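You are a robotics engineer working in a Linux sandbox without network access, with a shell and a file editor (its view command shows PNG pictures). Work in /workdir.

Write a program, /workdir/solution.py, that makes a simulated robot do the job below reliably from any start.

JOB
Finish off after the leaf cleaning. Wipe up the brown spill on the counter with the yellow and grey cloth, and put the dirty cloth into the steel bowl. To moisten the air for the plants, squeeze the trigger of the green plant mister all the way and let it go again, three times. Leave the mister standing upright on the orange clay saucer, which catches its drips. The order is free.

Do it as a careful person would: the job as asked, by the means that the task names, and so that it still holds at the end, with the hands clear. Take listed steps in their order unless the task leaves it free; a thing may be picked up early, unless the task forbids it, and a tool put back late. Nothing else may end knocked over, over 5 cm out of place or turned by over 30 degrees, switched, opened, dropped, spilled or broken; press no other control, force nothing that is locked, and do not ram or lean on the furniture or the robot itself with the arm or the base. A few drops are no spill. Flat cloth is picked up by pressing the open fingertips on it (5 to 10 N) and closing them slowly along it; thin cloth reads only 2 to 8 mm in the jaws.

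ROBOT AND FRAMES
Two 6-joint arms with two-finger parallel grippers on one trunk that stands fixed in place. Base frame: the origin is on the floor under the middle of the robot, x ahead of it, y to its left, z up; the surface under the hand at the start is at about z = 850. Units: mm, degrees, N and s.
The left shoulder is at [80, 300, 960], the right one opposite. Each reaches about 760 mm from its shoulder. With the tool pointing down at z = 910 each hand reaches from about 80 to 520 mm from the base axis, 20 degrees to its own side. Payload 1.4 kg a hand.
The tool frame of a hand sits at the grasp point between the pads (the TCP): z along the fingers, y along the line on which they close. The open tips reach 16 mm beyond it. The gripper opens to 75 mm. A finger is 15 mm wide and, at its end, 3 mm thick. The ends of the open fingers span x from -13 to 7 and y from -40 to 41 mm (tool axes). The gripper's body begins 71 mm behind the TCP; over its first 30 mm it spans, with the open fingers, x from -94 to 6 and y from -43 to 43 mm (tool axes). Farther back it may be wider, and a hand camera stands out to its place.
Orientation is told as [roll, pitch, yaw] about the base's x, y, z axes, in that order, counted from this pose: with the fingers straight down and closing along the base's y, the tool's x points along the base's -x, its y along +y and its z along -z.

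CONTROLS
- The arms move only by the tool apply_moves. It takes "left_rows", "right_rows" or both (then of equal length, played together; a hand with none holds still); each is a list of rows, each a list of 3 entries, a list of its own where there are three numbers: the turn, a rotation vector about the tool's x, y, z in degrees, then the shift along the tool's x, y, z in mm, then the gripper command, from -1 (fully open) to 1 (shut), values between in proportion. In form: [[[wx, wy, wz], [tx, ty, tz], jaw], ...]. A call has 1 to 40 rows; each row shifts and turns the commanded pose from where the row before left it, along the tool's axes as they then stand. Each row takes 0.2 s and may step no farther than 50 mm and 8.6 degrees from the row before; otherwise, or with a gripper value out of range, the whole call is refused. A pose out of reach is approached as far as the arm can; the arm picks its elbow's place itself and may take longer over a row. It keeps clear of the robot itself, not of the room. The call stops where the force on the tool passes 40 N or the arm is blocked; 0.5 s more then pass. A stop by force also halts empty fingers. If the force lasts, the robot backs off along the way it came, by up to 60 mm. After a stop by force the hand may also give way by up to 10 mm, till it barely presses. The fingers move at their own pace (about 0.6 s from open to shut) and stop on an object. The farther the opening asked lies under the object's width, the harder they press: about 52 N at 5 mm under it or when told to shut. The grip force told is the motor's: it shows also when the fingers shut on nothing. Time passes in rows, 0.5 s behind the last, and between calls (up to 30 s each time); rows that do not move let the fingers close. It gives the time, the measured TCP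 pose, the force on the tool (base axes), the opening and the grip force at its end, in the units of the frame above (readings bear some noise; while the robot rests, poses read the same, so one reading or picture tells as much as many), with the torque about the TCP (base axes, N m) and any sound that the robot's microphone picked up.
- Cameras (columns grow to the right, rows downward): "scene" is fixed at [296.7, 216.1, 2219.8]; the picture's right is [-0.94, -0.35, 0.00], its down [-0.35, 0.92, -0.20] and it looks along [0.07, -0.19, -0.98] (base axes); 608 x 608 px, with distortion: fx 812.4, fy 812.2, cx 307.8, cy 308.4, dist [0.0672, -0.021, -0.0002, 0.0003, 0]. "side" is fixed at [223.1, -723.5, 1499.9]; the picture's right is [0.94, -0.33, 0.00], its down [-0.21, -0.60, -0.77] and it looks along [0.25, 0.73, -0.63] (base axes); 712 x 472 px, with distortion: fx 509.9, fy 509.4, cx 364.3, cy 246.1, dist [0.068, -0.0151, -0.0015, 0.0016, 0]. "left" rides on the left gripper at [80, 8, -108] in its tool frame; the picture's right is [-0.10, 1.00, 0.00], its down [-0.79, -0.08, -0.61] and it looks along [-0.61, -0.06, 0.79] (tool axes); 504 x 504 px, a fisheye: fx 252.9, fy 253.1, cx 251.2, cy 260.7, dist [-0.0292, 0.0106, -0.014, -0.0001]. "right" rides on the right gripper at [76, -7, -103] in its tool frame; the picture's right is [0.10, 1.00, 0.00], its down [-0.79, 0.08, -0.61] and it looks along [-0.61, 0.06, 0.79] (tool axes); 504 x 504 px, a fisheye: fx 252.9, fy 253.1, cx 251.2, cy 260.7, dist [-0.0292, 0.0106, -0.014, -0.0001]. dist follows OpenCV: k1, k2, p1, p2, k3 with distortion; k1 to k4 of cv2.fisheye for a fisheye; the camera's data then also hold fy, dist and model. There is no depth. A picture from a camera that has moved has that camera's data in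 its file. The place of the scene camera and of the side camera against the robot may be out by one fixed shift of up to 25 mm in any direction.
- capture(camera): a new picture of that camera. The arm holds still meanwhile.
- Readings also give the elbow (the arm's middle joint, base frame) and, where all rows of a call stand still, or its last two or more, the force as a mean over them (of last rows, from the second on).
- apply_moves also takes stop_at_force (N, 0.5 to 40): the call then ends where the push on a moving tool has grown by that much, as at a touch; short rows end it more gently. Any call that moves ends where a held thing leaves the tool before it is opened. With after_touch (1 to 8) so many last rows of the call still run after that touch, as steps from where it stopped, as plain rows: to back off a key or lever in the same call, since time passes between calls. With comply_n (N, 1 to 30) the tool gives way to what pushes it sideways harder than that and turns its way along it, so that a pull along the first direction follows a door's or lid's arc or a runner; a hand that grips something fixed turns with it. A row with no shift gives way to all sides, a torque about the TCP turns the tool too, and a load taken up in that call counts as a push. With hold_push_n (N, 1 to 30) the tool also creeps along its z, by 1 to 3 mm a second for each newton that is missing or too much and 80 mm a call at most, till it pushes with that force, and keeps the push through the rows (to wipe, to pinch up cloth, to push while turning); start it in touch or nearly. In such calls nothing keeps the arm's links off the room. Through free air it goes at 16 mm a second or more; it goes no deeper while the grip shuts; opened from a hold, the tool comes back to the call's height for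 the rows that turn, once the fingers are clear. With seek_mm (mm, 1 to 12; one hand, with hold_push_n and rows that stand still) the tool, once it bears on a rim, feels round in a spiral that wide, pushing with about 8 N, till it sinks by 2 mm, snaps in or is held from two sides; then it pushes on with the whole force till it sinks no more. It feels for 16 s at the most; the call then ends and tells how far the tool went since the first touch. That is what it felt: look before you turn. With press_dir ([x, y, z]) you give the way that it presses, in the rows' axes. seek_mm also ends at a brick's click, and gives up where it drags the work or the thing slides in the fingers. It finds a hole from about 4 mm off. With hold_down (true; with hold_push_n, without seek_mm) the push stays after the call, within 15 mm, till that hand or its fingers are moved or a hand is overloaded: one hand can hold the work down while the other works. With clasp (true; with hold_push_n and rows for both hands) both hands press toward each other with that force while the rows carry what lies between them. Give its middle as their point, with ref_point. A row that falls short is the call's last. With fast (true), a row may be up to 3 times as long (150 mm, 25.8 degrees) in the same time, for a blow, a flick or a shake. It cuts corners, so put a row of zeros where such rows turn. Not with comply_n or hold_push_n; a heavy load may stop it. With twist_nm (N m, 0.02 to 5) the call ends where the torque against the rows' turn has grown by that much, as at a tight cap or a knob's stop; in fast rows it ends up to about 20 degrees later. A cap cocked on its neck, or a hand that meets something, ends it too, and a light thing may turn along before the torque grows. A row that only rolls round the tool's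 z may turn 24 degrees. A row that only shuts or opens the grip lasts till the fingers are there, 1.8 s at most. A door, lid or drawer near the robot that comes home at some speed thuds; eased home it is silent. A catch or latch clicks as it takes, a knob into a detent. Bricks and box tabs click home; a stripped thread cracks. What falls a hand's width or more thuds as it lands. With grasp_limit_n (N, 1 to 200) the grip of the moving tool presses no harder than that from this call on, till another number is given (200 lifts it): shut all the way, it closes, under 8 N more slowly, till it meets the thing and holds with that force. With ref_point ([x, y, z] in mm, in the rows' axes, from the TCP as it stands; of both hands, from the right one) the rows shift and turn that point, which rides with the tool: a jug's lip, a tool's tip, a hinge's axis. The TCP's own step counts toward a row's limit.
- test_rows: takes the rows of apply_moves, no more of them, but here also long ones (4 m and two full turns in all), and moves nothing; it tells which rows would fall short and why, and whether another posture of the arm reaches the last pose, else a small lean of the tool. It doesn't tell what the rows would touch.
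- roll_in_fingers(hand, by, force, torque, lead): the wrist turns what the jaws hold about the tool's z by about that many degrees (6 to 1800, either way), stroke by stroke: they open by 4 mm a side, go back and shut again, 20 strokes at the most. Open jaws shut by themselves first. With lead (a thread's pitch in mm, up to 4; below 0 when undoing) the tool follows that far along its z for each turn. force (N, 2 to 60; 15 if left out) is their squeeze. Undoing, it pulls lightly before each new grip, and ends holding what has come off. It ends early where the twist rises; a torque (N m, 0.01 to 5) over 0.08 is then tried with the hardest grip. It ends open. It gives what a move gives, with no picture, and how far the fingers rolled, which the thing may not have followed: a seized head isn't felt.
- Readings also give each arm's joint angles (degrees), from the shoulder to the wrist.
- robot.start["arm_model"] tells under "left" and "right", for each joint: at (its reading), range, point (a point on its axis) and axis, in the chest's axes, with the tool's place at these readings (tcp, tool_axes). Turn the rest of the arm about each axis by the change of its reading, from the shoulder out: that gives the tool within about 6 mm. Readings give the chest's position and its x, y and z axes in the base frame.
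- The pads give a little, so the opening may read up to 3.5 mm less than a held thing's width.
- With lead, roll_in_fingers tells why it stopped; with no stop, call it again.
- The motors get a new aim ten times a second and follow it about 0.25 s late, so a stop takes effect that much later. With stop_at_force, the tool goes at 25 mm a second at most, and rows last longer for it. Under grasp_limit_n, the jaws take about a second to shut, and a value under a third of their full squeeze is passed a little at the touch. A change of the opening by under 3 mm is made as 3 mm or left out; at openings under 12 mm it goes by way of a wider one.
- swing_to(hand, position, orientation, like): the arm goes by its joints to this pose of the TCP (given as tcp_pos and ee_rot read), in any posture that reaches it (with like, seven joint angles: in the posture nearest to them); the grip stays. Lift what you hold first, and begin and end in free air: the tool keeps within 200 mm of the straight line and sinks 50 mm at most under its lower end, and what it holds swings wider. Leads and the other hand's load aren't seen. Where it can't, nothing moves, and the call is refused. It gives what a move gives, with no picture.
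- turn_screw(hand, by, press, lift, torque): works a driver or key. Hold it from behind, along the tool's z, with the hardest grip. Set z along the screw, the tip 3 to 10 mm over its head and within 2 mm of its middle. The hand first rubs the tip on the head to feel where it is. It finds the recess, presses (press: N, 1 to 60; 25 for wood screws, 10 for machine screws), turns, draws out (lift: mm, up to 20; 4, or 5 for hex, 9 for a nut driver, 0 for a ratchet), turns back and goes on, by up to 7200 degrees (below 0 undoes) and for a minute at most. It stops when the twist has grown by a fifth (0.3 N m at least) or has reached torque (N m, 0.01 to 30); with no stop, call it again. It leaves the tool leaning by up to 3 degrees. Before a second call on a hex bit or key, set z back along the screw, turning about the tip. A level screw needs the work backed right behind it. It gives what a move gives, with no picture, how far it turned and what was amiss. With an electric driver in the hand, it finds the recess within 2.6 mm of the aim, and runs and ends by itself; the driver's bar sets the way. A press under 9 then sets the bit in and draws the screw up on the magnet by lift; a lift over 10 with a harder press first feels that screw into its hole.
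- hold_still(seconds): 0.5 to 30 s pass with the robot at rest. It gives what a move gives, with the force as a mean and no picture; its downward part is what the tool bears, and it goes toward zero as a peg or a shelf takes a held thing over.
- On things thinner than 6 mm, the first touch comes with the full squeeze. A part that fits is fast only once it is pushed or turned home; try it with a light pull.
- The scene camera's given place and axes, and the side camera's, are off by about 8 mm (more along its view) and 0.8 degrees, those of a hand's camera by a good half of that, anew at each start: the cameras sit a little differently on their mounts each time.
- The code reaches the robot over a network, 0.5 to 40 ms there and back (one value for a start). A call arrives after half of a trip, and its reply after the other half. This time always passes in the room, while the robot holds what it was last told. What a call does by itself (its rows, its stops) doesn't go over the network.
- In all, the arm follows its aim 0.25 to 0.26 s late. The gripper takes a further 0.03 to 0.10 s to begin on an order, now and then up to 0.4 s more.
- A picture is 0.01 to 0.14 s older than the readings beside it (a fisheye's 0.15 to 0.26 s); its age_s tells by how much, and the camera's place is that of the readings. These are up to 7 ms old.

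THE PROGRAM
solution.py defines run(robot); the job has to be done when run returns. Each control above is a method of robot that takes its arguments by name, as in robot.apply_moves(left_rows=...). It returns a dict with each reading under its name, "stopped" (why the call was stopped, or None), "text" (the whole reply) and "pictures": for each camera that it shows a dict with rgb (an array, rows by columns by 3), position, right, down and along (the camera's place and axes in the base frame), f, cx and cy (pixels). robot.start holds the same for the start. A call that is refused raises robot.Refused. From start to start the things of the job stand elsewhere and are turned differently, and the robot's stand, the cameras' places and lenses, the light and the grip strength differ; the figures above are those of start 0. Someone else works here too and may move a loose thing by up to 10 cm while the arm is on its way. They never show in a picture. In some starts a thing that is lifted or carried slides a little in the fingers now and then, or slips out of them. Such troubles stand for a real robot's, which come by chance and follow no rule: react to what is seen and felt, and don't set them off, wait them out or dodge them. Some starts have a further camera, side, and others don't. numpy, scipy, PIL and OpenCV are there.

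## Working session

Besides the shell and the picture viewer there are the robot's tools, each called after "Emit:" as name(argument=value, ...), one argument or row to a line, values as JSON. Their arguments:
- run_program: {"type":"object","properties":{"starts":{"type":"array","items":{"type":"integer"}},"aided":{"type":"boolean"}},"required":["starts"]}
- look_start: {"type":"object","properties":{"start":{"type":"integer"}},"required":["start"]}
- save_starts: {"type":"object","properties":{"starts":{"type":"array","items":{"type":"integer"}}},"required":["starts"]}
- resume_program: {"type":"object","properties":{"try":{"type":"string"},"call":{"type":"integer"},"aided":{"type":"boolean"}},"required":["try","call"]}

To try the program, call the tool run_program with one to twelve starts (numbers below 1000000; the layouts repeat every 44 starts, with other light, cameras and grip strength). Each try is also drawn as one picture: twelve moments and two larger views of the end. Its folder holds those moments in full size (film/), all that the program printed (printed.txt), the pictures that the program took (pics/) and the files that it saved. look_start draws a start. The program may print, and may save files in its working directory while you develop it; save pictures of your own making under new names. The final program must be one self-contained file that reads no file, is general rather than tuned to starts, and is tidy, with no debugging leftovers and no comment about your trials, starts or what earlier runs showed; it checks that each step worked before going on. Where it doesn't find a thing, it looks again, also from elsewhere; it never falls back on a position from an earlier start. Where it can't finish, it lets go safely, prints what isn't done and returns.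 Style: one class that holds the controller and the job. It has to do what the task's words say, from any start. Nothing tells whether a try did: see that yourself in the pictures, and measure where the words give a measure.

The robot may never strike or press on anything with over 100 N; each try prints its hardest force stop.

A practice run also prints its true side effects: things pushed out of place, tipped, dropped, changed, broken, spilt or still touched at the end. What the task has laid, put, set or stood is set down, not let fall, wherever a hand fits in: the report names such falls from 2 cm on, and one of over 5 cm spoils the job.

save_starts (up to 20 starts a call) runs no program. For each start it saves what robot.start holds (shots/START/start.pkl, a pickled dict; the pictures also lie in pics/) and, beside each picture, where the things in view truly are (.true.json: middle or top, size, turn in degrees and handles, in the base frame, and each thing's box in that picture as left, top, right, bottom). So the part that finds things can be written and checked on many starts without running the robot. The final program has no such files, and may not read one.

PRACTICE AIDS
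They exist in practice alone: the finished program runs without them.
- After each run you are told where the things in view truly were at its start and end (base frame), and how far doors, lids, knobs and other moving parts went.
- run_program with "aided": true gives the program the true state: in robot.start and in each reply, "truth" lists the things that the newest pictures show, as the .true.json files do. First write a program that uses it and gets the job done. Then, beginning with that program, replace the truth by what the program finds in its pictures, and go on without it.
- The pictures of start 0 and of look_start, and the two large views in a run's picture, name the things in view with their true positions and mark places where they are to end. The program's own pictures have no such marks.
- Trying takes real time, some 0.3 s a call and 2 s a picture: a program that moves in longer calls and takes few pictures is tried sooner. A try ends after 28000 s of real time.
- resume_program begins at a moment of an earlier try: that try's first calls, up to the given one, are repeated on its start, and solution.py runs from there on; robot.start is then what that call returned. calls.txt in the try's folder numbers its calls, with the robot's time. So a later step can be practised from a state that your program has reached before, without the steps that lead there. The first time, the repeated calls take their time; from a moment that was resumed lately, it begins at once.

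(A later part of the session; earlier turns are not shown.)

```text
truly, at the end (base frame, mm): microfibre cloth middle [525.0, -142.0, 885.0], its own corners [[491.0, -153.0, 859.0], [524.0, -199.0, 857.0], [477.0, -101.0, 867.0], [479.0, -142.0, 857.0]], 16% lying open; steel mixing bowl middle [509.0, -156.0, 912.0], turned 5.0 degrees; trigger of the mister middle [750.0, -86.0, 1038.0], turned to -0.0 degrees (shut 0.0, open 20.0); plant mister middle [777.0, -114.0, 939.0], turned -46.0 degrees; plant saucer middle [793.0, -109.0, 864.0], turned -9.0 degrees; mid-height leaf at the front of the middle plant middle [543.0, 501.0, 1011.0], turned to 0.0 degrees (shut 0.0, open 55.0); dark leaf of the left plant middle [501.0, 613.0, 1040.0], turned to 0.8 degrees (shut 0.0, open 55.0); wilted leaf middle [608.0, 470.0, 975.0], turned -90.0 degrees; long leaf of the back plant middle [630.0, 330.0, 1054.0], turned to 0.4 degrees (shut 0.0, open 55.0); low leaf at the front right of the left plant middle [380.0, 659.0, 952.0], turned to 0.5 degrees (shut 0.0, open 55.0); high leaf at the front of the middle plant middle [569.0, 571.0, 1029.0], turned to 0.1 degrees (shut 0.0, open 55.0); mid-height leaf at the front right of the middle p middle [624.0, 460.0, 1004.0], turned to 0.3 degrees (shut 0.0, open 55.0); stalk of the mid-height leaf at the front of the m middle [595.0, 529.0, 1003.0], turned to 0.1 degrees (shut 0.0, open -45.0); mid-height leaf at the front right of the left pla middle [439.0, 681.0, 1027.0], turned to 0.0 degrees (shut 0.0, open 55.0); second largest low leaf at the front of the middle middle [578.0, 563.0, 982.0], turned to -0.0 degrees (shut 0.0, open 55.0); stalk of the largest low leaf at the front of the  middle [602.0, 538.0,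 979.0], turned to 0.0 degrees (shut 0.0, open -45.0)
truly, parts that move: trigger of the mister turns from 0 (shut) to 20 (open) degrees: -0 at the start, -0 to 20 on the way, -0 at the end; mid-height leaf at the front of the middle plant turns from 0 (shut) to 55 (open) degrees: 0 at the start, 0 to 0 on the way, 0 at the end; long leaf of the back plant turns from 0 (shut) to 55 (open) degrees: 0.4 at the start, 0.4 to 0.4 on the way, 0.4 at the end; mid-height leaf at the front right of the middle p turns from 0 (shut) to 55 (open) degrees: 0.3 at the start, 0.3 to 0.3 on the way, 0.3 at the end; largest low leaf at the front of the middle plant turns from 0 (shut) to 55 (open) degrees: 0 at the start, 0 to 0 on the way, 0 at the end; stalk of the mid-height leaf at the front of the m turns from 0 (shut) to -45 (open) degrees: 0.1 at the start, 0.1 to 0.1 on the way, 0.1 at the end; stalk of the mid-height leaf at the front right of turns from 0 (shut) to -45 (open) degrees: 0 at the start, 0 to 0 on the way, 0 at the end; stalk of the largest low leaf at the front of the  turns from 0 (shut) to -45 (open) degrees: 0 at the start, 0 to 0 on the way, 0 at the end
calls 162 t 208.9 cpu 13 clicks 3 stops [] reach [] heard []

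start 253: the program ran to its end; ended at 201 s after 158 calls; force stops 0; side effects: none; picture: runs/025_start253/film.png
truly, at the start (base frame, mm): microfibre cloth middle [457.0, 190.0, 856.0], its own corners [[582.0, 112.0, 853.0], [598.0, 179.0, 858.0], [346.0, 129.0, 859.0], [323.0, 117.0, 854.0]], 57% lying open; steel mixing bowl middle [538.0, -197.0, 912.0], turned 95.0 degrees; trigger of the mister middle [660.0, 79.0, 1030.0], turned to -0.0 degrees (shut 0.0, open 20.0); plant mister middle [660.0, 40.0, 931.0], turned -90.0 degrees; plant saucer middle [817.0, -205.0, 864.0], turned 114.0 degrees; mid-height leaf at the front of the middle plant middle [543.0, 451.0, 1011.0], turned to 0.0 degrees (shut 0.0, open 55.0); wilted leaf middle [608.0, 420.0, 975.0], turned -90.0 degrees; largest low leaf at the front of the middle plant middle [560.0, 486.0, 988.0], turned to 0.0 degrees (shut 0.0, open 55.0); mid-height leaf at the front right of the middle p middle [624.0, 410.0, 1004.0], turned to 0.3 degrees (shut 0.0, open 55.0); long leaf of the back plant middle [630.0, 280.0, 1054.0], turned to 0.4 degrees (shut 0.0, open 55.0); stalk of the mid-height leaf at the front of the m middle [595.0, 479.0, 1003.0], turned to 0.1 degrees (shut 0.0, open -45.0); stalk of the largest low leaf at the front of the  middle [602.0, 488.0, 979.0], turned to 0.0 degrees (shut 0.0, open -45.0); second largest low leaf at the front of the middle middle [578.0, 513.0, 982.0], turned to -0.0 degrees (shut 0.0, open 55.0); smallest low leaf at the front of the middle plant middle [621.0, 470.0, 984.0], turned to 0.0 degrees (shut 0.0, open 55.0); stalk of the mid-height leaf at the front right of middle [635.0, 451.0, 989.0], turned to 0.0 degrees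 (shut 0.0, open -45.0); stalk of the smallest low leaf at the front of the middle [631.0, 478.0, 973.0], turned to -0.0 degrees (shut 0.0, open 45.0)
truly, at the end (base frame, mm): microfibre cloth middle [518.0, -197.0, 882.0], its own corners [[501.0, -240.0, 860.0], [497.0, -237.0, 870.0], [476.0, -160.0, 882.0], [491.0, -143.0, 876.0]], 18% lying open; steel mixing bowl middle [538.0, -197.0, 912.0], turned 95.0 degrees; trigger of the mister middle [793.0, -163.0, 1038.0], turned to -0.0 degrees (shut 0.0, open 20.0); plant mister middle [809.0, -199.0, 939.0], turned -66.0 degrees; plant saucer middle [817.0, -205.0, 864.0], turned 115.0 degrees; mid-height leaf at the front of the middle plant middle [543.0, 451.0, 1011.0], turned to 0.0 degrees (shut 0.0, open 55.0); dark leaf of the left plant middle [501.0, 563.0, 1040.0], turned to 0.8 degrees (shut 0.0, open 55.0); low leaf at the front right of the left plant middle [380.0, 609.0, 952.0], turned to 0.5 degrees (shut 0.0, open 55.0); largest low leaf at the front of the middle plant middle [560.0, 486.0, 988.0], turned to 0.0 degrees (shut 0.0, open 55.0); mid-height leaf at the front right of the left pla middle [439.0, 631.0, 1027.0], turned to 0.0 degrees (shut 0.0, open 55.0); wilted leaf middle [608.0, 420.0, 975.0], turned -90.0 degrees; high leaf at the front of the middle plant middle [569.0, 521.0, 1029.0], turned to 0.1 degrees (shut 0.0, open 55.0); stalk of the mid-height leaf at the front of the m middle [595.0, 479.0, 1003.0], turned to 0.1 degrees (shut 0.0, open -45.0); second largest low leaf at the front of the middle middle [578.0, 513.0, 982.0], turned to -0.0 degrees (shut 0.0, open 55.0); mid-height leaf at the front right of the middle p middle [624.0, 410.0, 1004.0], turned to 0.3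 degrees (shut 0.0, open 55.0); smaller high leaf at the front of the left plant middle [386.0, 683.0, 1077.0], turned to 0.1 degrees (shut 0.0, open 55.0)
truly, parts that move: trigger of the mister turns from 0 (shut) to 20 (open) degrees: -0 at the start, -0 to 20 on the way, -0 at the end; mid-height leaf at the front of the middle plant turns from 0 (shut) to 55 (open) degrees: 0 at the start, 0 to 0 on the way, 0 at the end; largest low leaf at the front of the middle plant turns from 0 (shut) to 55 (open) degrees: 0 at the start, 0 to 0 on the way, 0 at the end; mid-height leaf at the front right of the middle p turns from 0 (shut) to 55 (open) degrees: 0.3 at the start, 0.3 to 0.3 on the way, 0.3 at the end; long leaf of the back plant turns from 0 (shut) to 55 (open) degrees: 0.4 at the start, 0.4 to 0.4 on the way, 0.4 at the end; stalk of the mid-height leaf at the front of the m turns from 0 (shut) to -45 (open) degrees: 0.1 at the start, 0.1 to 0.1 on the way, 0.1 at the end; stalk of the largest low leaf at the front of the  turns from 0 (shut) to -45 (open) degrees: 0 at the start, 0 to 0 on the way, 0 at the end; second largest low leaf at the front of the middle turns from 0 (shut) to 55 (open) degrees: -0 at the start, -0 to -0 on the way, -0 at the end
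calls 158 t 200.7 cpu 16 clicks 3 stops [(91, 'stopped in row 1 (right hand):')] reach [] heard []

start 65: the program ran to its end; ended at 197 s after 148 calls; force stops 0; side effects: none; picture: runs/025_start65/film.png
truly, at the start (base frame, mm): microfibre cloth middle [457.0, 190.0, 856.0], its own corners [[582.0, 112.0, 853.0], [598.0, 179.0, 858.0], [346.0, 129.0, 859.0], [323.0, 117.0, 854.0]], 57% lying open; steel mixing bowl middle [450.0, -220.0, 912.0], turned -90.0 degrees; trigger of the mister middle [660.0, 79.0, 1030.0], turned to -0.0 degrees (shut 0.0, open 20.0); plant mister middle [660.0, 40.0, 931.0], turned -90.0 degrees; plant saucer middle [761.0, -150.0, 864.0], turned 161.0 degrees; mid-height leaf at the front of the middle plant middle [543.0, 451.0, 1011.0], turned to 0.0 degrees (shut 0.0, open 55.0); wilted leaf middle [608.0, 420.0, 975.0], turned -90.0 degrees; largest low leaf at the front of the middle plant middle [560.0, 486.0, 988.0], turned to 0.0 degrees (shut 0.0, open 55.0); long leaf of the back plant middle [630.0, 280.0, 1054.0], turned to 0.4 degrees (shut 0.0, open 55.0); dark leaf of the left plant middle [501.0, 563.0, 1040.0], turned to 0.8 degrees (shut 0.0, open 55.0); low leaf at the front right of the left plant middle [380.0, 609.0, 952.0], turned to 0.5 degrees (shut 0.0, open 55.0); mid-height leaf at the front right of the middle p middle [624.0, 410.0, 1004.0], turned to 0.3 degrees (shut 0.0, open 55.0); stalk of the mid-height leaf at the front of the m middle [595.0, 479.0, 1003.0], turned to 0.1 degrees (shut 0.0, open -45.0); high leaf at the front of the middle plant middle [569.0, 521.0, 1029.0], turned to 0.1 degrees (shut 0.0, open 55.0); second largest low leaf at the front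 of the middle middle [578.0, 513.0, 982.0], turned to -0.0 degrees (shut 0.0, open 55.0); stalk of the largest low leaf at the front of the  middle [602.0, 488.0, 979.0], turned to 0.0 degrees (shut 0.0, open -45.0)
truly, at the end (base frame, mm): microfibre cloth middle [444.0, -213.0, 881.0], its own corners [[421.0, -268.0, 859.0], [450.0, -269.0, 873.0], [411.0, -172.0, 864.0], [401.0, -222.0, 858.0]], 18% lying open; steel mixing bowl middle [450.0, -220.0, 912.0], turned -90.0 degrees; trigger of the mister middle [766.0, -114.0, 1038.0], turned to -0.0 degrees (shut 0.0, open 20.0); plant mister middle [761.0, -152.0, 939.0], turned -98.0 degrees; plant saucer middle [761.0, -150.0, 864.0], turned 161.0 degrees; mid-height leaf at the front of the middle plant middle [543.0, 451.0, 1011.0], turned to 0.0 degrees (shut 0.0, open 55.0); dark leaf of the left plant middle [501.0, 563.0, 1040.0], turned to 0.8 degrees (shut 0.0, open 55.0); low leaf at the front right of the left plant middle [380.0, 609.0, 952.0], turned to 0.5 degrees (shut 0.0, open 55.0); largest low leaf at the front of the middle plant middle [560.0, 486.0, 988.0], turned to 0.0 degrees (shut 0.0, open 55.0); mid-height leaf at the front right of the left pla middle [439.0, 631.0, 1027.0], turned to 0.0 degrees (shut 0.0, open 55.0); wilted leaf middle [608.0, 420.0, 975.0], turned -90.0 degrees; high leaf at the front of the middle plant middle [569.0, 521.0, 1029.0], turned to 0.1 degrees (shut 0.0, open 55.0); stalk of the mid-height leaf at the front of the m middle [595.0, 479.0, 1003.0], turned to 0.1 degrees (shut 0.0, open -45.0); mid-height leaf at the front right of the middle p middle [624.0, 410.0, 1004.0], turned to 0.3 degrees (shut 0.0, open 55.0); smaller high leaf at the front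 of the left plant middle [386.0, 683.0, 1077.0], turned to 0.1 degrees (shut 0.0, open 55.0); long leaf of the back plant middle [630.0, 280.0, 1054.0], turned to 0.4 degrees (shut 0.0, open 55.0)
truly, parts that move: trigger of the mister turns from 0 (shut) to 20 (open) degrees: -0 at the start, -0 to 20 on the way, -0 at the end; mid-height leaf at the front of the middle plant turns from 0 (shut) to 55 (open) degrees: 0 at the start, 0 to 0 on the way, 0 at the end; largest low leaf at the front of the middle plant turns from 0 (shut) to 55 (open) degrees: 0 at the start, 0 to 0 on the way, 0 at the end; long leaf of the back plant turns from 0 (shut) to 55 (open) degrees: 0.4 at the start, 0.4 to 0.4 on the way, 0.4 at the end; dark leaf of the left plant turns from 0 (shut) to 55 (open) degrees: 0.8 at the start, 0.8 to 0.8 on the way, 0.8 at the end; low leaf at the front right of the left plant turns from 0 (shut) to 55 (open) degrees: 0.5 at the start, 0.5 to 0.5 on the way, 0.5 at the end; mid-height leaf at the front right of the middle p turns from 0 (shut) to 55 (open) degrees: 0.3 at the start, 0.3 to 0.3 on the way, 0.3 at the end; stalk of the mid-height leaf at the front of the m turns from 0 (shut) to -45 (open) degrees: 0.1 at the start, 0.1 to 0.1 on the way, 0.1 at the end
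calls 148 t 197.0 cpu 17 clicks 3 stops [] reach [] heard []

start 66: the program ran to its end; ended at 197 s after 154 calls; force stops 0; side effects: none; picture: runs/025_start66/film.png
truly, at the start (base frame, mm): microfibre cloth middle [457.0, 190.0, 856.0], its own corners [[582.0, 112.0, 853.0], [598.0, 179.0, 858.0], [346.0, 129.0, 859.0], [323.0, 117.0, 854.0]], 57% lying open; steel mixing bowl middle [420.0, -221.0, 912.0], turned -174.0 degrees; trigger of the mister middle [660.0, 79.0, 1030.0], turned to -0.0 degrees (shut 0.0, open 20.0); plant mister middle [660.0, 40.0, 931.0], turned -90.0 degrees; plant saucer middle [724.0, -244.0, 864.0], turned 61.0 degrees; mid-height leaf at the front of the middle plant middle [543.0, 451.0, 1011.0], turned to 0.0 degrees (shut 0.0, open 55.0); wilted leaf middle [608.0, 420.0, 975.0], turned -90.0 degrees; largest low leaf at the front of the middle plant middle [560.0, 486.0, 988.0], turned to 0.0 degrees (shut 0.0, open 55.0); mid-height leaf at the front right of the middle p middle [624.0, 410.0, 1004.0], turned to 0.3 degrees (shut 0.0, open 55.0); long leaf of the back plant middle [630.0, 280.0, 1054.0], turned to 0.4 degrees (shut 0.0, open 55.0); stalk of the mid-height leaf at the front of the m middle [595.0, 479.0, 1003.0], turned to 0.1 degrees (shut 0.0, open -45.0); stalk of the largest low leaf at the front of the  middle [602.0, 488.0, 979.0], turned to 0.0 degrees (shut 0.0, open -45.0); second largest low leaf at the front of the middle middle [578.0, 513.0, 982.0], turned to -0.0 degrees (shut 0.0, open 55.0); smallest low leaf at the front of the middle plant middle [621.0, 470.0, 984.0], turned to 0.0 degrees (shut 0.0, open 55.0); stalk of the mid-height leaf at the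 front right of middle [635.0, 451.0, 989.0], turned to 0.0 degrees (shut 0.0, open -45.0); stalk of the smallest low leaf at the front of the middle [631.0, 478.0, 973.0], turned to -0.0 degrees (shut 0.0, open 45.0)
truly, at the end (base frame, mm): microfibre cloth middle [428.0, -192.0, 885.0], its own corners [[419.0, -249.0, 860.0], [478.0, -246.0, 876.0], [383.0, -118.0, 900.0], [358.0, -162.0, 893.0]], 18% lying open; steel mixing bowl middle [437.0, -195.0, 912.0], turned -174.0 degrees; trigger of the mister middle [701.0, -219.0, 1038.0], turned to -0.0 degrees (shut 0.0, open 20.0); plant mister middle [722.0, -252.0, 939.0], turned -58.0 degrees; plant saucer middle [724.0, -244.0, 864.0], turned 61.0 degrees; mid-height leaf at the front of the middle plant middle [543.0, 451.0, 1011.0], turned to 0.0 degrees (shut 0.0, open 55.0); dark leaf of the left plant middle [501.0, 563.0, 1040.0], turned to 0.8 degrees (shut 0.0, open 55.0); low leaf at the front right of the left plant middle [380.0, 609.0, 952.0], turned to 0.5 degrees (shut 0.0, open 55.0); mid-height leaf at the front right of the left pla middle [439.0, 631.0, 1027.0], turned to 0.0 degrees (shut 0.0, open 55.0); high leaf at the front of the middle plant middle [569.0, 521.0, 1029.0], turned to 0.1 degrees (shut 0.0, open 55.0); wilted leaf middle [608.0, 420.0, 975.0], turned -90.0 degrees; stalk of the mid-height leaf at the front of the m middle [595.0, 479.0, 1003.0], turned to 0.1 degrees (shut 0.0, open -45.0); second largest low leaf at the front of the middle middle [578.0, 513.0, 982.0], turned to -0.0 degrees (shut 0.0, open 55.0); smaller high leaf at the front of the left plant middle [386.0, 683.0, 1077.0], turned to 0.1 degrees (shut 0.0, open 55.0); mid-height leaf at the front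 right of the middle p middle [624.0, 410.0, 1004.0], turned to 0.3 degrees (shut 0.0, open 55.0); long leaf of the back plant middle [630.0, 280.0, 1054.0], turned to 0.4 degrees (shut 0.0, open 55.0)
truly, parts that move: trigger of the mister turns from 0 (shut) to 20 (open) degrees: -0 at the start, -0 to 20 on the way, -0 at the end; mid-height leaf at the front of the middle plant turns from 0 (shut) to 55 (open) degrees: 0 at the start, 0 to 0 on the way, 0 at the end; largest low leaf at the front of the middle plant turns from 0 (shut) to 55 (open) degrees: 0 at the start, 0 to 0 on the way, 0 at the end; mid-height leaf at the front right of the middle p turns from 0 (shut) to 55 (open) degrees: 0.3 at the start, 0.3 to 0.3 on the way, 0.3 at the end; long leaf of the back plant turns from 0 (shut) to 55 (open) degrees: 0.4 at the start, 0.4 to 0.4 on the way, 0.4 at the end; stalk of the mid-height leaf at the front of the m turns from 0 (shut) to -45 (open) degrees: 0.1 at the start, 0.1 to 0.1 on the way, 0.1 at the end; stalk of the largest low leaf at the front of the  turns from 0 (shut) to -45 (open) degrees: 0 at the start, 0 to 0 on the way, 0 at the end; second largest low leaf at the front of the middle turns from 0 (shut) to 55 (open) degrees: -0 at the start, -0 to -0 on the way, -0 at the end
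calls 154 t 196.9 cpu 17 clicks 3 stops [] reach [] heard []

start 68: the program ran to its end; ended at 195 s after 149 calls; force stops 0; side effects: none; picture: runs/025_start68/film.png
truly, at the start (base frame, mm): microfibre cloth middle [457.0, 190.0, 856.0], its own corners [[582.0, 112.0, 853.0], [598.0, 179.0, 858.0], [346.0, 129.0, 859.0], [323.0, 117.0, 854.0]], 57% lying open; steel mixing bowl middle [475.0, -212.0, 912.0], turned -79.0 degrees; trigger of the mister middle [660.0, 79.0, 1030.0], turned to -0.0 degrees (shut 0.0, open 20.0); plant mister middle [660.0, 40.0, 931.0], turned -90.0 degrees; plant saucer middle [792.0, -167.0, 864.0], turned 100.0 degrees; mid-height leaf at the front of the middle plant middle [543.0, 451.0, 1011.0], turned to 0.0 degrees (shut 0.0, open 55.0); wilted leaf middle [608.0, 420.0, 975.0], turned -90.0 degrees; largest low leaf at the front of the middle plant middle [560.0, 486.0, 988.0], turned to 0.0 degrees (shut 0.0, open 55.0); mid-height leaf at the front right of the middle p middle [624.0, 410.0, 1004.0], turned to 0.3 degrees (shut 0.0, open 55.0); long leaf of the back plant middle [630.0, 280.0, 1054.0], turned to 0.4 degrees (shut 0.0, open 55.0); stalk of the mid-height leaf at the front of the m middle [595.0, 479.0, 1003.0], turned to 0.1 degrees (shut 0.0, open -45.0); stalk of the largest low leaf at the front of the  middle [602.0, 488.0, 979.0], turned to 0.0 degrees (shut 0.0, open -45.0); second largest low leaf at the front of the middle middle [578.0, 513.0, 982.0], turned to -0.0 degrees (shut 0.0, open 55.0); smallest low leaf at the front of the middle plant middle [621.0, 470.0, 984.0], turned to 0.0 degrees (shut 0.0, open 55.0); stalk of the mid-height leaf at the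 front right of middle [635.0, 451.0, 989.0], turned to 0.0 degrees (shut 0.0, open -45.0); stalk of the smallest low leaf at the front of the middle [631.0, 478.0, 973.0], turned to -0.0 degrees (shut 0.0, open 45.0)
truly, at the end (base frame, mm): microfibre cloth middle [462.0, -206.0, 884.0], its own corners [[426.0, -204.0, 857.0], [456.0, -267.0, 861.0], [413.0, -188.0, 870.0], [422.0, -192.0, 863.0]], 18% lying open; steel mixing bowl middle [475.0, -212.0, 912.0], turned -79.0 degrees; trigger of the mister middle [755.0, -138.0, 1038.0], turned to -0.0 degrees (shut 0.0, open 20.0); plant mister middle [774.0, -173.0, 939.0], turned -61.0 degrees; plant saucer middle [792.0, -167.0, 864.0], turned 100.0 degrees; mid-height leaf at the front of the middle plant middle [543.0, 451.0, 1011.0], turned to 0.0 degrees (shut 0.0, open 55.0); dark leaf of the left plant middle [501.0, 563.0, 1040.0], turned to 0.8 degrees (shut 0.0, open 55.0); low leaf at the front right of the left plant middle [380.0, 609.0, 952.0], turned to 0.5 degrees (shut 0.0, open 55.0); largest low leaf at the front of the middle plant middle [560.0, 486.0, 988.0], turned to 0.0 degrees (shut 0.0, open 55.0); mid-height leaf at the front right of the left pla middle [439.0, 631.0, 1027.0], turned to 0.0 degrees (shut 0.0, open 55.0); wilted leaf middle [608.0, 420.0, 975.0], turned -90.0 degrees; high leaf at the front of the middle plant middle [569.0, 521.0, 1029.0], turned to 0.1 degrees (shut 0.0, open 55.0); stalk of the mid-height leaf at the front of the m middle [595.0, 479.0, 1003.0], turned to 0.1 degrees (shut 0.0, open -45.0); second largest low leaf at the front of the middle middle [578.0, 513.0, 982.0], turned to -0.0 degrees (shut 0.0, open 55.0); mid-height leaf at the front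 right of the middle p middle [624.0, 410.0, 1004.0], turned to 0.3 degrees (shut 0.0, open 55.0); smaller high leaf at the front of the left plant middle [386.0, 683.0, 1077.0], turned to 0.1 degrees (shut 0.0, open 55.0)
truly, parts that move: trigger of the mister turns from 0 (shut) to 20 (open) degrees: -0 at the start, -0 to 20 on the way, -0 at the end; mid-height leaf at the front of the middle plant turns from 0 (shut) to 55 (open) degrees: 0 at the start, 0 to 0 on the way, 0 at the end; largest low leaf at the front of the middle plant turns from 0 (shut) to 55 (open) degrees: 0 at the start, 0 to 0 on the way, 0 at the end; mid-height leaf at the front right of the middle p turns from 0 (shut) to 55 (open) degrees: 0.3 at the start, 0.3 to 0.3 on the way, 0.3 at the end; long leaf of the back plant turns from 0 (shut) to 55 (open) degrees: 0.4 at the start, 0.4 to 0.4 on the way, 0.4 at the end; stalk of the mid-height leaf at the front of the m turns from 0 (shut) to -45 (open) degrees: 0.1 at the start, 0.1 to 0.1 on the way, 0.1 at the end; stalk of the largest low leaf at the front of the  turns from 0 (shut) to -45 (open) degrees: 0 at the start, 0 to 0 on the way, 0 at the end; second largest low leaf at the front of the middle turns from 0 (shut) to 55 (open) degrees: -0 at the start, -0 to -0 on the way, -0 at the end
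calls 149 t 194.3 cpu 15 clicks 3 stops [(105, 'stopped in row 10 (left hand):')] reach [] heard []

start 69: the program ran to its end; ended at 269 s after 207 calls; force stops 0; side effects: mister tipped; mister was dropped, not set down; picture: runs/025_start69/film.png
truly, at the start (base frame, mm): microfibre cloth middle [457.0, 190.0, 856.0], its own corners [[582.0, 112.0, 853.0], [598.0, 179.0, 858.0], [346.0, 129.0, 859.0], [323.0, 117.0, 854.0]], 57% lying open; steel mixing bowl middle [450.0, -220.0, 912.0], turned -90.0 degrees; trigger of the mister middle [660.0, 79.0, 1030.0], turned to -0.0 degrees (shut 0.0, open 20.0); plant mister middle [660.0, 40.0, 931.0], turned -90.0 degrees; plant saucer middle [708.0, -228.0, 864.0], turned 178.0 degrees; mid-height leaf at the front of the middle plant middle [543.0, 451.0, 1011.0], turned to 0.0 degrees (shut 0.0, open 55.0); wilted leaf middle [608.0, 420.0, 975.0], turned -90.0 degrees; largest low leaf at the front of the middle plant middle [560.0, 486.0, 988.0], turned to 0.0 degrees (shut 0.0, open 55.0); long leaf of the back plant middle [630.0, 280.0, 1054.0], turned to 0.4 degrees (shut 0.0, open 55.0); dark leaf of the left plant middle [501.0, 563.0, 1040.0], turned to 0.8 degrees (shut 0.0, open 55.0); low leaf at the front right of the left plant middle [380.0, 609.0, 952.0], turned to 0.5 degrees (shut 0.0, open 55.0); mid-height leaf at the front right of the middle p middle [624.0, 410.0, 1004.0], turned to 0.3 degrees (shut 0.0, open 55.0); stalk of the mid-height leaf at the front of the m middle [595.0, 479.0, 1003.0], turned to 0.1 degrees (shut 0.0, open -45.0); high leaf at the front of the middle plant middle [569.0, 521.0, 1029.0], turned to 0.1 degrees (shut 0.0, open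 55.0); second largest low leaf at the front of the middle middle [578.0, 513.0, 982.0], turned to -0.0 degrees (shut 0.0, open 55.0); stalk of the largest low leaf at the front of the  middle [602.0, 488.0, 979.0], turned to 0.0 degrees (shut 0.0, open -45.0)
truly, at the end (base frame, mm): microfibre cloth middle [424.0, -227.0, 885.0], its own corners [[417.0, -264.0, 858.0], [417.0, -286.0, 891.0], [382.0, -188.0, 886.0], [402.0, -196.0, 862.0]], 19% lying open; steel mixing bowl middle [449.0, -220.0, 912.0], turned -91.0 degrees; trigger of the mister middle [831.0, -383.0, 766.0], turned to -0.0 degrees (shut 0.0, open 20.0); plant mister middle [731.0, -362.0, 735.0], turned 92.0 degrees; plant saucer middle [708.0, -228.0, 864.0], turned 178.0 degrees; mid-height leaf at the front of the middle plant middle [543.0, 451.0, 1011.0], turned to 0.0 degrees (shut 0.0, open 55.0); dark leaf of the left plant middle [501.0, 563.0, 1040.0], turned to 0.8 degrees (shut 0.0, open 55.0); low leaf at the front right of the left plant middle [380.0, 609.0, 952.0], turned to 0.5 degrees (shut 0.0, open 55.0); largest low leaf at the front of the middle plant middle [560.0, 486.0, 988.0], turned to 0.0 degrees (shut 0.0, open 55.0); mid-height leaf at the front right of the left pla middle [439.0, 631.0, 1027.0], turned to 0.0 degrees (shut 0.0, open 55.0); high leaf at the front of the middle plant middle [569.0, 521.0, 1029.0], turned to 0.1 degrees (shut 0.0, open 55.0); wilted leaf middle [608.0, 420.0, 975.0], turned -90.0 degrees; stalk of the mid-height leaf at the front of the m middle [595.0, 479.0, 1003.0], turned to 0.1 degrees (shut 0.0, open -45.0); second largest low leaf at the front of the middle middle [578.0, 513.0, 982.0], turned to -0.0 degrees (shut 0.0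, open 55.0); smaller high leaf at the front of the left plant middle [386.0, 683.0, 1077.0], turned to 0.1 degrees (shut 0.0, open 55.0); mid-height leaf at the front right of the middle p middle [624.0, 410.0, 1004.0], turned to 0.3 degrees (shut 0.0, open 55.0)
truly, parts that move: trigger of the mister turns from 0 (shut) to 20 (open) degrees: -0 at the start, -0 to 20 on the way, -0 at the end; mid-height leaf at the front of the middle plant turns from 0 (shut) to 55 (open) degrees: 0 at the start, 0 to 0 on the way, 0 at the end; largest low leaf at the front of the middle plant turns from 0 (shut) to 55 (open) degrees: 0 at the start, 0 to 0 on the way, 0 at the end; long leaf of the back plant turns from 0 (shut) to 55 (open) degrees: 0.4 at the start, 0.4 to 0.4 on the way, 0.4 at the end; dark leaf of the left plant turns from 0 (shut) to 55 (open) degrees: 0.8 at the start, 0.8 to 0.8 on the way, 0.8 at the end; low leaf at the front right of the left plant turns from 0 (shut) to 55 (open) degrees: 0.5 at the start, 0.5 to 0.5 on the way, 0.5 at the end; mid-height leaf at the front right of the middle p turns from 0 (shut) to 55 (open) degrees: 0.3 at the start, 0.3 to 0.3 on the way, 0.3 at the end; stalk of the mid-height leaf at the front of the m turns from 0 (shut) to -45 (open) degrees: 0.1 at the start, 0.1 to 0.1 on the way, 0.1 at the end
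Not done: mister on the saucer (could not find the mister)
calls 207 t 268.7 cpu 19 clicks 3 stops [(74, 'stopped in row 4 (right hand):')] reach [] heard [(101, 'thud')]
```

```bash
cd /workdir && python dev/sm.py 025; grep -v shifts runs/025_start69/notes.txt | cut -c1-200 | sed -n 22,70p
```

```text
025_start173 calls 251 approaches 4 lifts 2 pinches 2
   #166 let_go_mister g bowl [ 526. -189.  912.  -92.] -> [ 528. -192.  912.  -96.] 0
   #170 let_go_mister mister tilt 18 [779.0, -182.0, 1102.0]
   #171 let_go_mister mister tilt 19 [780.0, -182.0, 1102.0]
   #172 let_go_mister mister tilt 17 [789.0, -191.0, 1014.0]
   #178 let_go_mister mister tilt 16 [803.0, -197.0, 997.0]
   #196 let_go_mister g bowl [ 528. -192.  912.  -96.] -> [ 522. -193.  915. -101.] 4
   #197 on_saucer g bowl [ 522. -193.  915. -101.] -> [ 472. -229.  912.  178.] 0
   #246 cloth_in_bowl g bowl [ 473. -229.  913.  178.] -> [ 479. -224.  913.  168.] 1
025_start217 calls 203 approaches 3 lifts 2 pinches 2
   #142 let_go_mister g bowl [ 526. -190.  913.  -92.] -> [ 529. -196.  917.  -92.] 6
   #148 let_go_mister g bowl [ 529. -196.  917.  -91.] -> [ 531. -198.  912. -109.] 0
025_start253 calls 158 approaches 2 lifts 1 pinches 2
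   #91 let_go_mister stopped in row 1 (right hand): the arm was blocked; the commanded pose is now the measured one
025_start256 calls 162 approaches 2 lifts 1 pinches 2
025_start65 calls 148 approaches 2 lifts 1 pinches 2
025_start66 calls 154 approaches 3 lifts 1 pinches 2
   #4 approach_mister g bowl [ 420. -221.  912. -174.] -> [ 437. -195.  912. -174.] 0
025_start68 calls 149 approaches 2 lifts 1 pinches 2
   #105 pinch_cloth stopped in row 10 (left hand): the held thing left the tool; the commanded pose is now the measured one
025_start69 calls 207 approaches 2 lifts 1 pinches 2
   #74 lift_mister stopped in row 4 (right hand): the arm was blocked; the commanded pose is now the measured one
   #101 attempt heard: thud
   #101 attempt mister tilt 89 [731.0, -362.0, 735.0]
#43 fit 9 l 1.00 foot [652.9  44.1 850.8] rot [-0.8 -2.  -0.9] edge [ 12.6  -1.6 172.2] op 74.8 true [661.0, 45.0, 931.0] yaw -89.0 tilt 1 trig -0.0
#44 attempt -> None
#45 on_saucer -> False
   plan left [ 30.  30. -51.]
   plan left [ 30.  30. -65.]
   plan right [30. 30. 27.]
   plan right [30. 30. 27.]
#55 fit 10 r 0.96 foot [646.6  68.  874.4] rot [ 6.9 -5.2 -0.1] edge [ -8.1 102.7 152.6] op 75.0 true [661.0, 46.0, 931.0] yaw -89.0 tilt 0 trig -0.0
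#60 fit 11 r 1.00 foot [663.8  67.  851.5] rot [ 6.6 -5.5 -0.2] edge [ -1.2  60.9 165.2] op 46.0 true [661.0, 46.0, 931.0] yaw -89.0 tilt 0 trig -0.0
#64 fit 12 r 1.00 foot [665.5  63.9 848.9] rot [ 6.4 -5.4 -0.5] edge [  1.   32.9 168. ] op 46.0 true [661.0, 46.0, 931.0] yaw -89.0 tilt 0 trig -0.0
#65 approach_mister right -> True
#69 fit 13 r 0.97 foot [664.8  64.2 850.4] rot [ 6.3 -5.3  0.1] edge [ -0.4   0.9 168.8] op 46.0 true [661.0, 46.0, 931.0] yaw -89.0 tilt 0 trig -0.0
#69 enclose_mister right -> True
#72 fit 14 r 1.00 foot [663.1  64.2 852.1] rot [ 6.1 -4.6  0. ] edge [ -0.2   1.3 167. ] op 28.4 true [661.0, 46.0, 931.0] yaw -89.0 tilt 0 trig -0.0
   #74 stopped in row 4 (right hand): the arm was blocked; the commanded pose is now the measured one ['stopped in row 4 (right hand): the arm was blocked; the commanded pose is now the measured one']
#75 lift_mister right -> True
#77 fit 15 r 0.91 foot [654.6  52.3 878.8] rot [ 1. -2.  7.] edge [ -1.1   0.1 179. ] op 29.8 true [654.0, 39.0, 955.0] yaw -76.0 tilt 7 trig -0.0
   head 0.66 [ 0.2 -5.2  0. ]
   stances [(27, array([-43.,  -3.,   0.]))]
#78 carry_way right -> ((-42.6 -3 0) ([ 664.7  -14.5 1063.7]/[11.  82.9  5.4] [ 679.   -83.7 1063.7]/[12.7 82.9  3.9] [ 681.8  -95.4 1063.7]/[13.7 82.9  2.9] [ 695.8 -225.6 1055.5]/[ 41.4  79.2 -24.5]
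#86 fit 16 r 0.97 foot [ 707.9 -205.7  917.4] rot [  9.   -4.3 -32. ] edge [ -0.8   0.2 178.8] op 29.6 true [695.0, -215.0, 999.0] yaw -118.0 tilt 6 trig -0.0
   head 0.50 [1.2 1.2 0. ]
   over [-43.  -3.   0.] 27 [-4.9 -1.4 20.1] 5 lag 11
   too high by [-2.5 -0.1 -1.8]
#95 fit 17 r 0.94 foot [ 701.4 -208.3  857.4] rot [  5.7  -1.5 -31.4] edge [ -2.8  -1.1 177.5] op 45.6 true [692.0, -217.0, 942.0] yaw -118.0 tilt 6 trig -0.0
#99 fit 18 r 0.94 foot [ 700.2 -207.8  855.6] rot [  5.1  -3.2 -32.8] edge [ -5.1  -7.  170.4] op 45.6 true [690.0, -214.0, 941.0] yaw -120.0 tilt 4 trig -0.0
#100 let_go_mister right -> None
   #101 None ['heard: thud']
#127 attempt -> could not find the mister
#128 plan_wipe left -> (25.0 35 -90 [423.7 140.  870. ])
   cloth by hand [6.5 5.4 0. ] 4436 26.31496136301324 35 -82.5457740489431
   pressed [-4.2  1.8 -1.6] [450.7 213.5 864.2] -7.0 23.91699013114834
   pinched 8.2 [ 0.3  0.3 -1.7]
#139 pinch_cloth left -> [450.7 213.5 864.2]/[ 99.4 113.2 -31.3]
#141 plan_wipe left -> (25.0 35 -90 [423.7 140.  870. ])
#143 plan_wipe left -> (25.0 35 -90 [423.7 140.  870. ])
#145 plan_wipe left -> (25.0 35 -90 [423.7 140.  870. ])
#148 spill_left -> (0.0 0.0)
#148 hand_over_place left -> [430.2  88.8 850. ]
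#154 attempt -> None
#155 cloth_in_bowl -> False
   cloth by hand [ 2.7 -0.5  0. ] 3797 22.020560604936435 35 78.81852257402214
   pressed [-4.6 -5.8 -4.5] [431.1 108.8 861.7] -6.721828510562999 44.46575272593934
   pinched 12.8 [-0.4 -4.4 -4.2]
#169 pinch_cloth right -> [431.1 108.8 861.7]/[-95.3 116.   30.1]
#172 bowl_way right -> (39.3 ([ 435.4 -217.1 1160. ]/[-12.9 109.4   9.1] [ 435.4 -217.1 1050. ]/[-16.2 137.2   6.2] [ 435.4 -217.1  980. ]/[-19.4 163.9   2.5] [ 435.4 -217.1  895. ]/[  21.1 -178.8   -
#174 bowl_way right -> (39.3 ([ 436.2 -215.  1160. ]/[-13.2 109.4   9.2] [ 436.2 -215.  1050. ]/[-16.5 137.2   6.4] [ 436.2 -215.   980. ]/[-19.8 163.9   2.6] [ 436.2 -215.   895. ]/[  21.6 -178.7   -
#181 cloth_in_bowl -> True
#181 attempt -> None
```

```bash
cd /workdir && python dev/lg.py 025_start69 69 101; python -c "
import cv2,numpy as np
ims=[cv2.imread('runs/025_start69/fit_%02d.png'%i) for i in (14,15,17,18)]
cv2.imwrite('dev/m.png',np.hstack(ims)[:,:,:])"; ls runs/025_start69/pics | head -80 | tr '\n' ' '
```

```text
69 capture {'camera': 'right'} ([661.0, 46.0, 931.0], 0)
70 r 8 sum [0. 0. 0.] pos [643.6, 49.4, 1025.5] [129.6, -81.7, -130.0] F [-4.9, -3.4, 0.4] op 28.4 elb [233.9, -153.9, 1124.1]
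71 hold_still {'seconds': 0.5} ([661.0, 46.0, 931.0], 0)
72 capture {'camera': 'right'} ([661.0, 46.0, 931.0], 0)
73 r 4 sum [-47.3   6.9   3.4] pos [643.5, 50.5, 1029.2] [130.9, -81.4, -130.9] F [5.2, 3.9, -3.6] op 28.4 elb [234.0, -155.0, 1125.0]
74 r 4 sum [-51.6   6.8   7. ] pos [642.8, 50.0, 1049.6] [118.6, -85.2, -118.7] F [-0.1, -0.1, -1.8] op 29.8 elb [229.1, -159.1, 1131.9]
     stopped in row 4 (right hand): the arm was blocked; the commanded pose is now the measured one
75 r 3 sum [-54.3   4.6   2.5] pos [643.6, 50.5, 1064.5] [126.0, -83.1, -126.0] F [5.6, 4.5, -4.8] op 29.8 elb [226.9, -160.0, 1134.0]
76 hold_still {'seconds': 0.5} ([654.0, 39.0, 955.0], 7)
77 capture {'camera': 'right'} ([654.0, 39.0, 955.0], 7)
78 capture {'camera': 'scene'} ([654.0, 39.0, 955.0], 7)
79 r 6 sum [-45.7 -86.3  28.3] pos [662.6, -45.6, 1104.5] [121.7, -75.9, -126.6] F [9.6, 5.3, -2.3] op 29.8 elb [218.9, -204.0, 1166.0]
80 capture {'camera': 'scene'} ([678.0, -46.0, 993.0], 3)
81 r 6 sum [ -2.8 -81.2  26.3] pos [675.5, -128.8, 1103.6] [114.8, -75.6, -132.0] F [-5.3, -1.7, -4.6] op 29.8 elb [222.0, -223.0, 1171.0]
82 capture {'camera': 'scene'} ([689.0, -126.0, 996.0], 4)
83 r 6 sum [ -3.1 -78.   51.2] pos [683.6, -221.0, 1101.7] [98.6, -75.8, -141.2] F [-3.9, -1.3, -2.7] op 29.8 elb [248.9, -229.1, 1150.9]
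84 capture {'camera': 'scene'} ([695.0, -215.0, 999.0], 6)
85 hold_still {'seconds': 0.5} ([695.0, -215.0, 999.0], 6)
86 capture {'camera': 'right'} ([695.0, -215.0, 999.0], 6)
87 capture {'camera': 'scene'} ([695.0, -215.0, 999.0], 6)
88 r 3 sum [31.6 -7.5 -2.9] pos [685.9, -219.5, 1073.5] [98.8, -75.9, -141.5] F [-0.6, -0.6, -1.0] op 29.6 elb [254.1, -226.9, 1146.0]
89 r 1 sum [10.  -2.2  1. ] pos [687.0, -219.7, 1063.5] [98.2, -76.9, -141.0] F [-2.6, -0.6, -0.7] op 29.6 elb [257.1, -226.0, 1143.0]
90 r 5 sum [30.  -8.3 -2.6] pos [686.0, -219.6, 1042.9] [93.6, -79.4, -136.5] F [2.4, 2.3, 0.2] op 29.6 elb [259.9, -224.9, 1139.9]
91 r 1 sum [-5.3 -0.4 -1.8] pos [686.1, -219.8, 1044.0] [93.1, -79.3, -136.0] F [11.9, 3.9, -0.7] op 29.6 elb [259.2, -224.9, 1140.1]
92 r 1 sum [0. 0. 0.] pos [686.1, -219.5, 1043.6] [93.0, -79.4, -135.9] F [5.7, 2.3, -0.8] op 29.6 elb [259.2, -224.9, 1140.1]
93 r 6 sum [0. 0. 0.] pos [685.7, -220.1, 1041.8] [91.1, -79.2, -134.2] F [1.7, 1.0, -2.1] op 45.6 elb [259.2, -224.9, 1140.1]
94 hold_still {'seconds': 0.5} ([692.0, -217.0, 942.0], 6)
95 capture {'camera': 'right'} ([692.0, -217.0, 942.0], 6)
96 r 3 sum [19.9 -4.2  0. ] pos [684.5, -220.4, 1032.4] [90.4, -78.6, -133.5] F [4.0, 2.3, 0.3] op 45.6 elb [260.0, -224.9, 1140.0]
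97 r 1 sum [-2.9  2.5  1. ] pos [684.4, -220.7, 1032.8] [90.7, -78.8, -133.7] F [-6.4, -2.4, -1.4] op 45.6 elb [260.0, -224.9, 1140.0]
98 hold_still {'seconds': 0.5} ([690.0, -214.0, 941.0], 4)
99 capture {'camera': 'right'} ([690.0, -214.0, 941.0], 4)
100 r 10 sum [-93.3  15.2 -54. ] pos [648.8, -184.3, 1096.0] [80.0, -82.2, -122.9] F [-2.6, -2.0, -6.8] op 45.6 elb [229.9, -218.0, 1163.0]
101 r 19 sum [  15.5 -471.4  -99.9] pos [256.8, -468.2, 1102.1] [1.8, -49.9, -41.8] F [1.7, 1.0, -2.2] op 45.6 elb [-33.0, -217.0, 1180.8]
000_left.json 000_left.png 000_right.json 000_right.png 000_scene.json 000_scene.png 000_side.json 000_side.png 001_scene.json 001_scene.png 002_scene.json 002_scene.png 006_scene.json 006_scene.png 008_scene.json 008_scene.png 010_scene.json 010_scene.png 012_left.json 012_left.png 015_left.json 015_left.png 020_left.json 020_left.png 021_scene.json 021_scene.png 025_left.json 025_left.png 030_left.json 030_left.png 035_left.json 035_left.png 039_left.json 039_left.png 044_left.json 044_left.png 049_left.json 049_left.png 051_scene.json 051_scene.png 052_scene.json 052_scene.png 056_scene.json 056_scene.png 058_scene.json 058_scene.png 060_scene.json 060_scene.png 062_right.json 062_right.png 068_right.json 068_right.png 072_right.json 072_right.png 073_scene.json 073_scene.png 077_right.json 077_right.png 081_right.json 081_right.png 087_right.json 087_right.png 088_scene.json 088_scene.png 090_scene.json 090_scene.png 092_scene.json 092_scene.png 094_scene.json 094_scene.png 096_right.json 096_right.png 097_scene.json 097_scene.png 106_right.json 106_right.png 111_right.json 111_right.png 115_scene.json 115_scene.png 
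```

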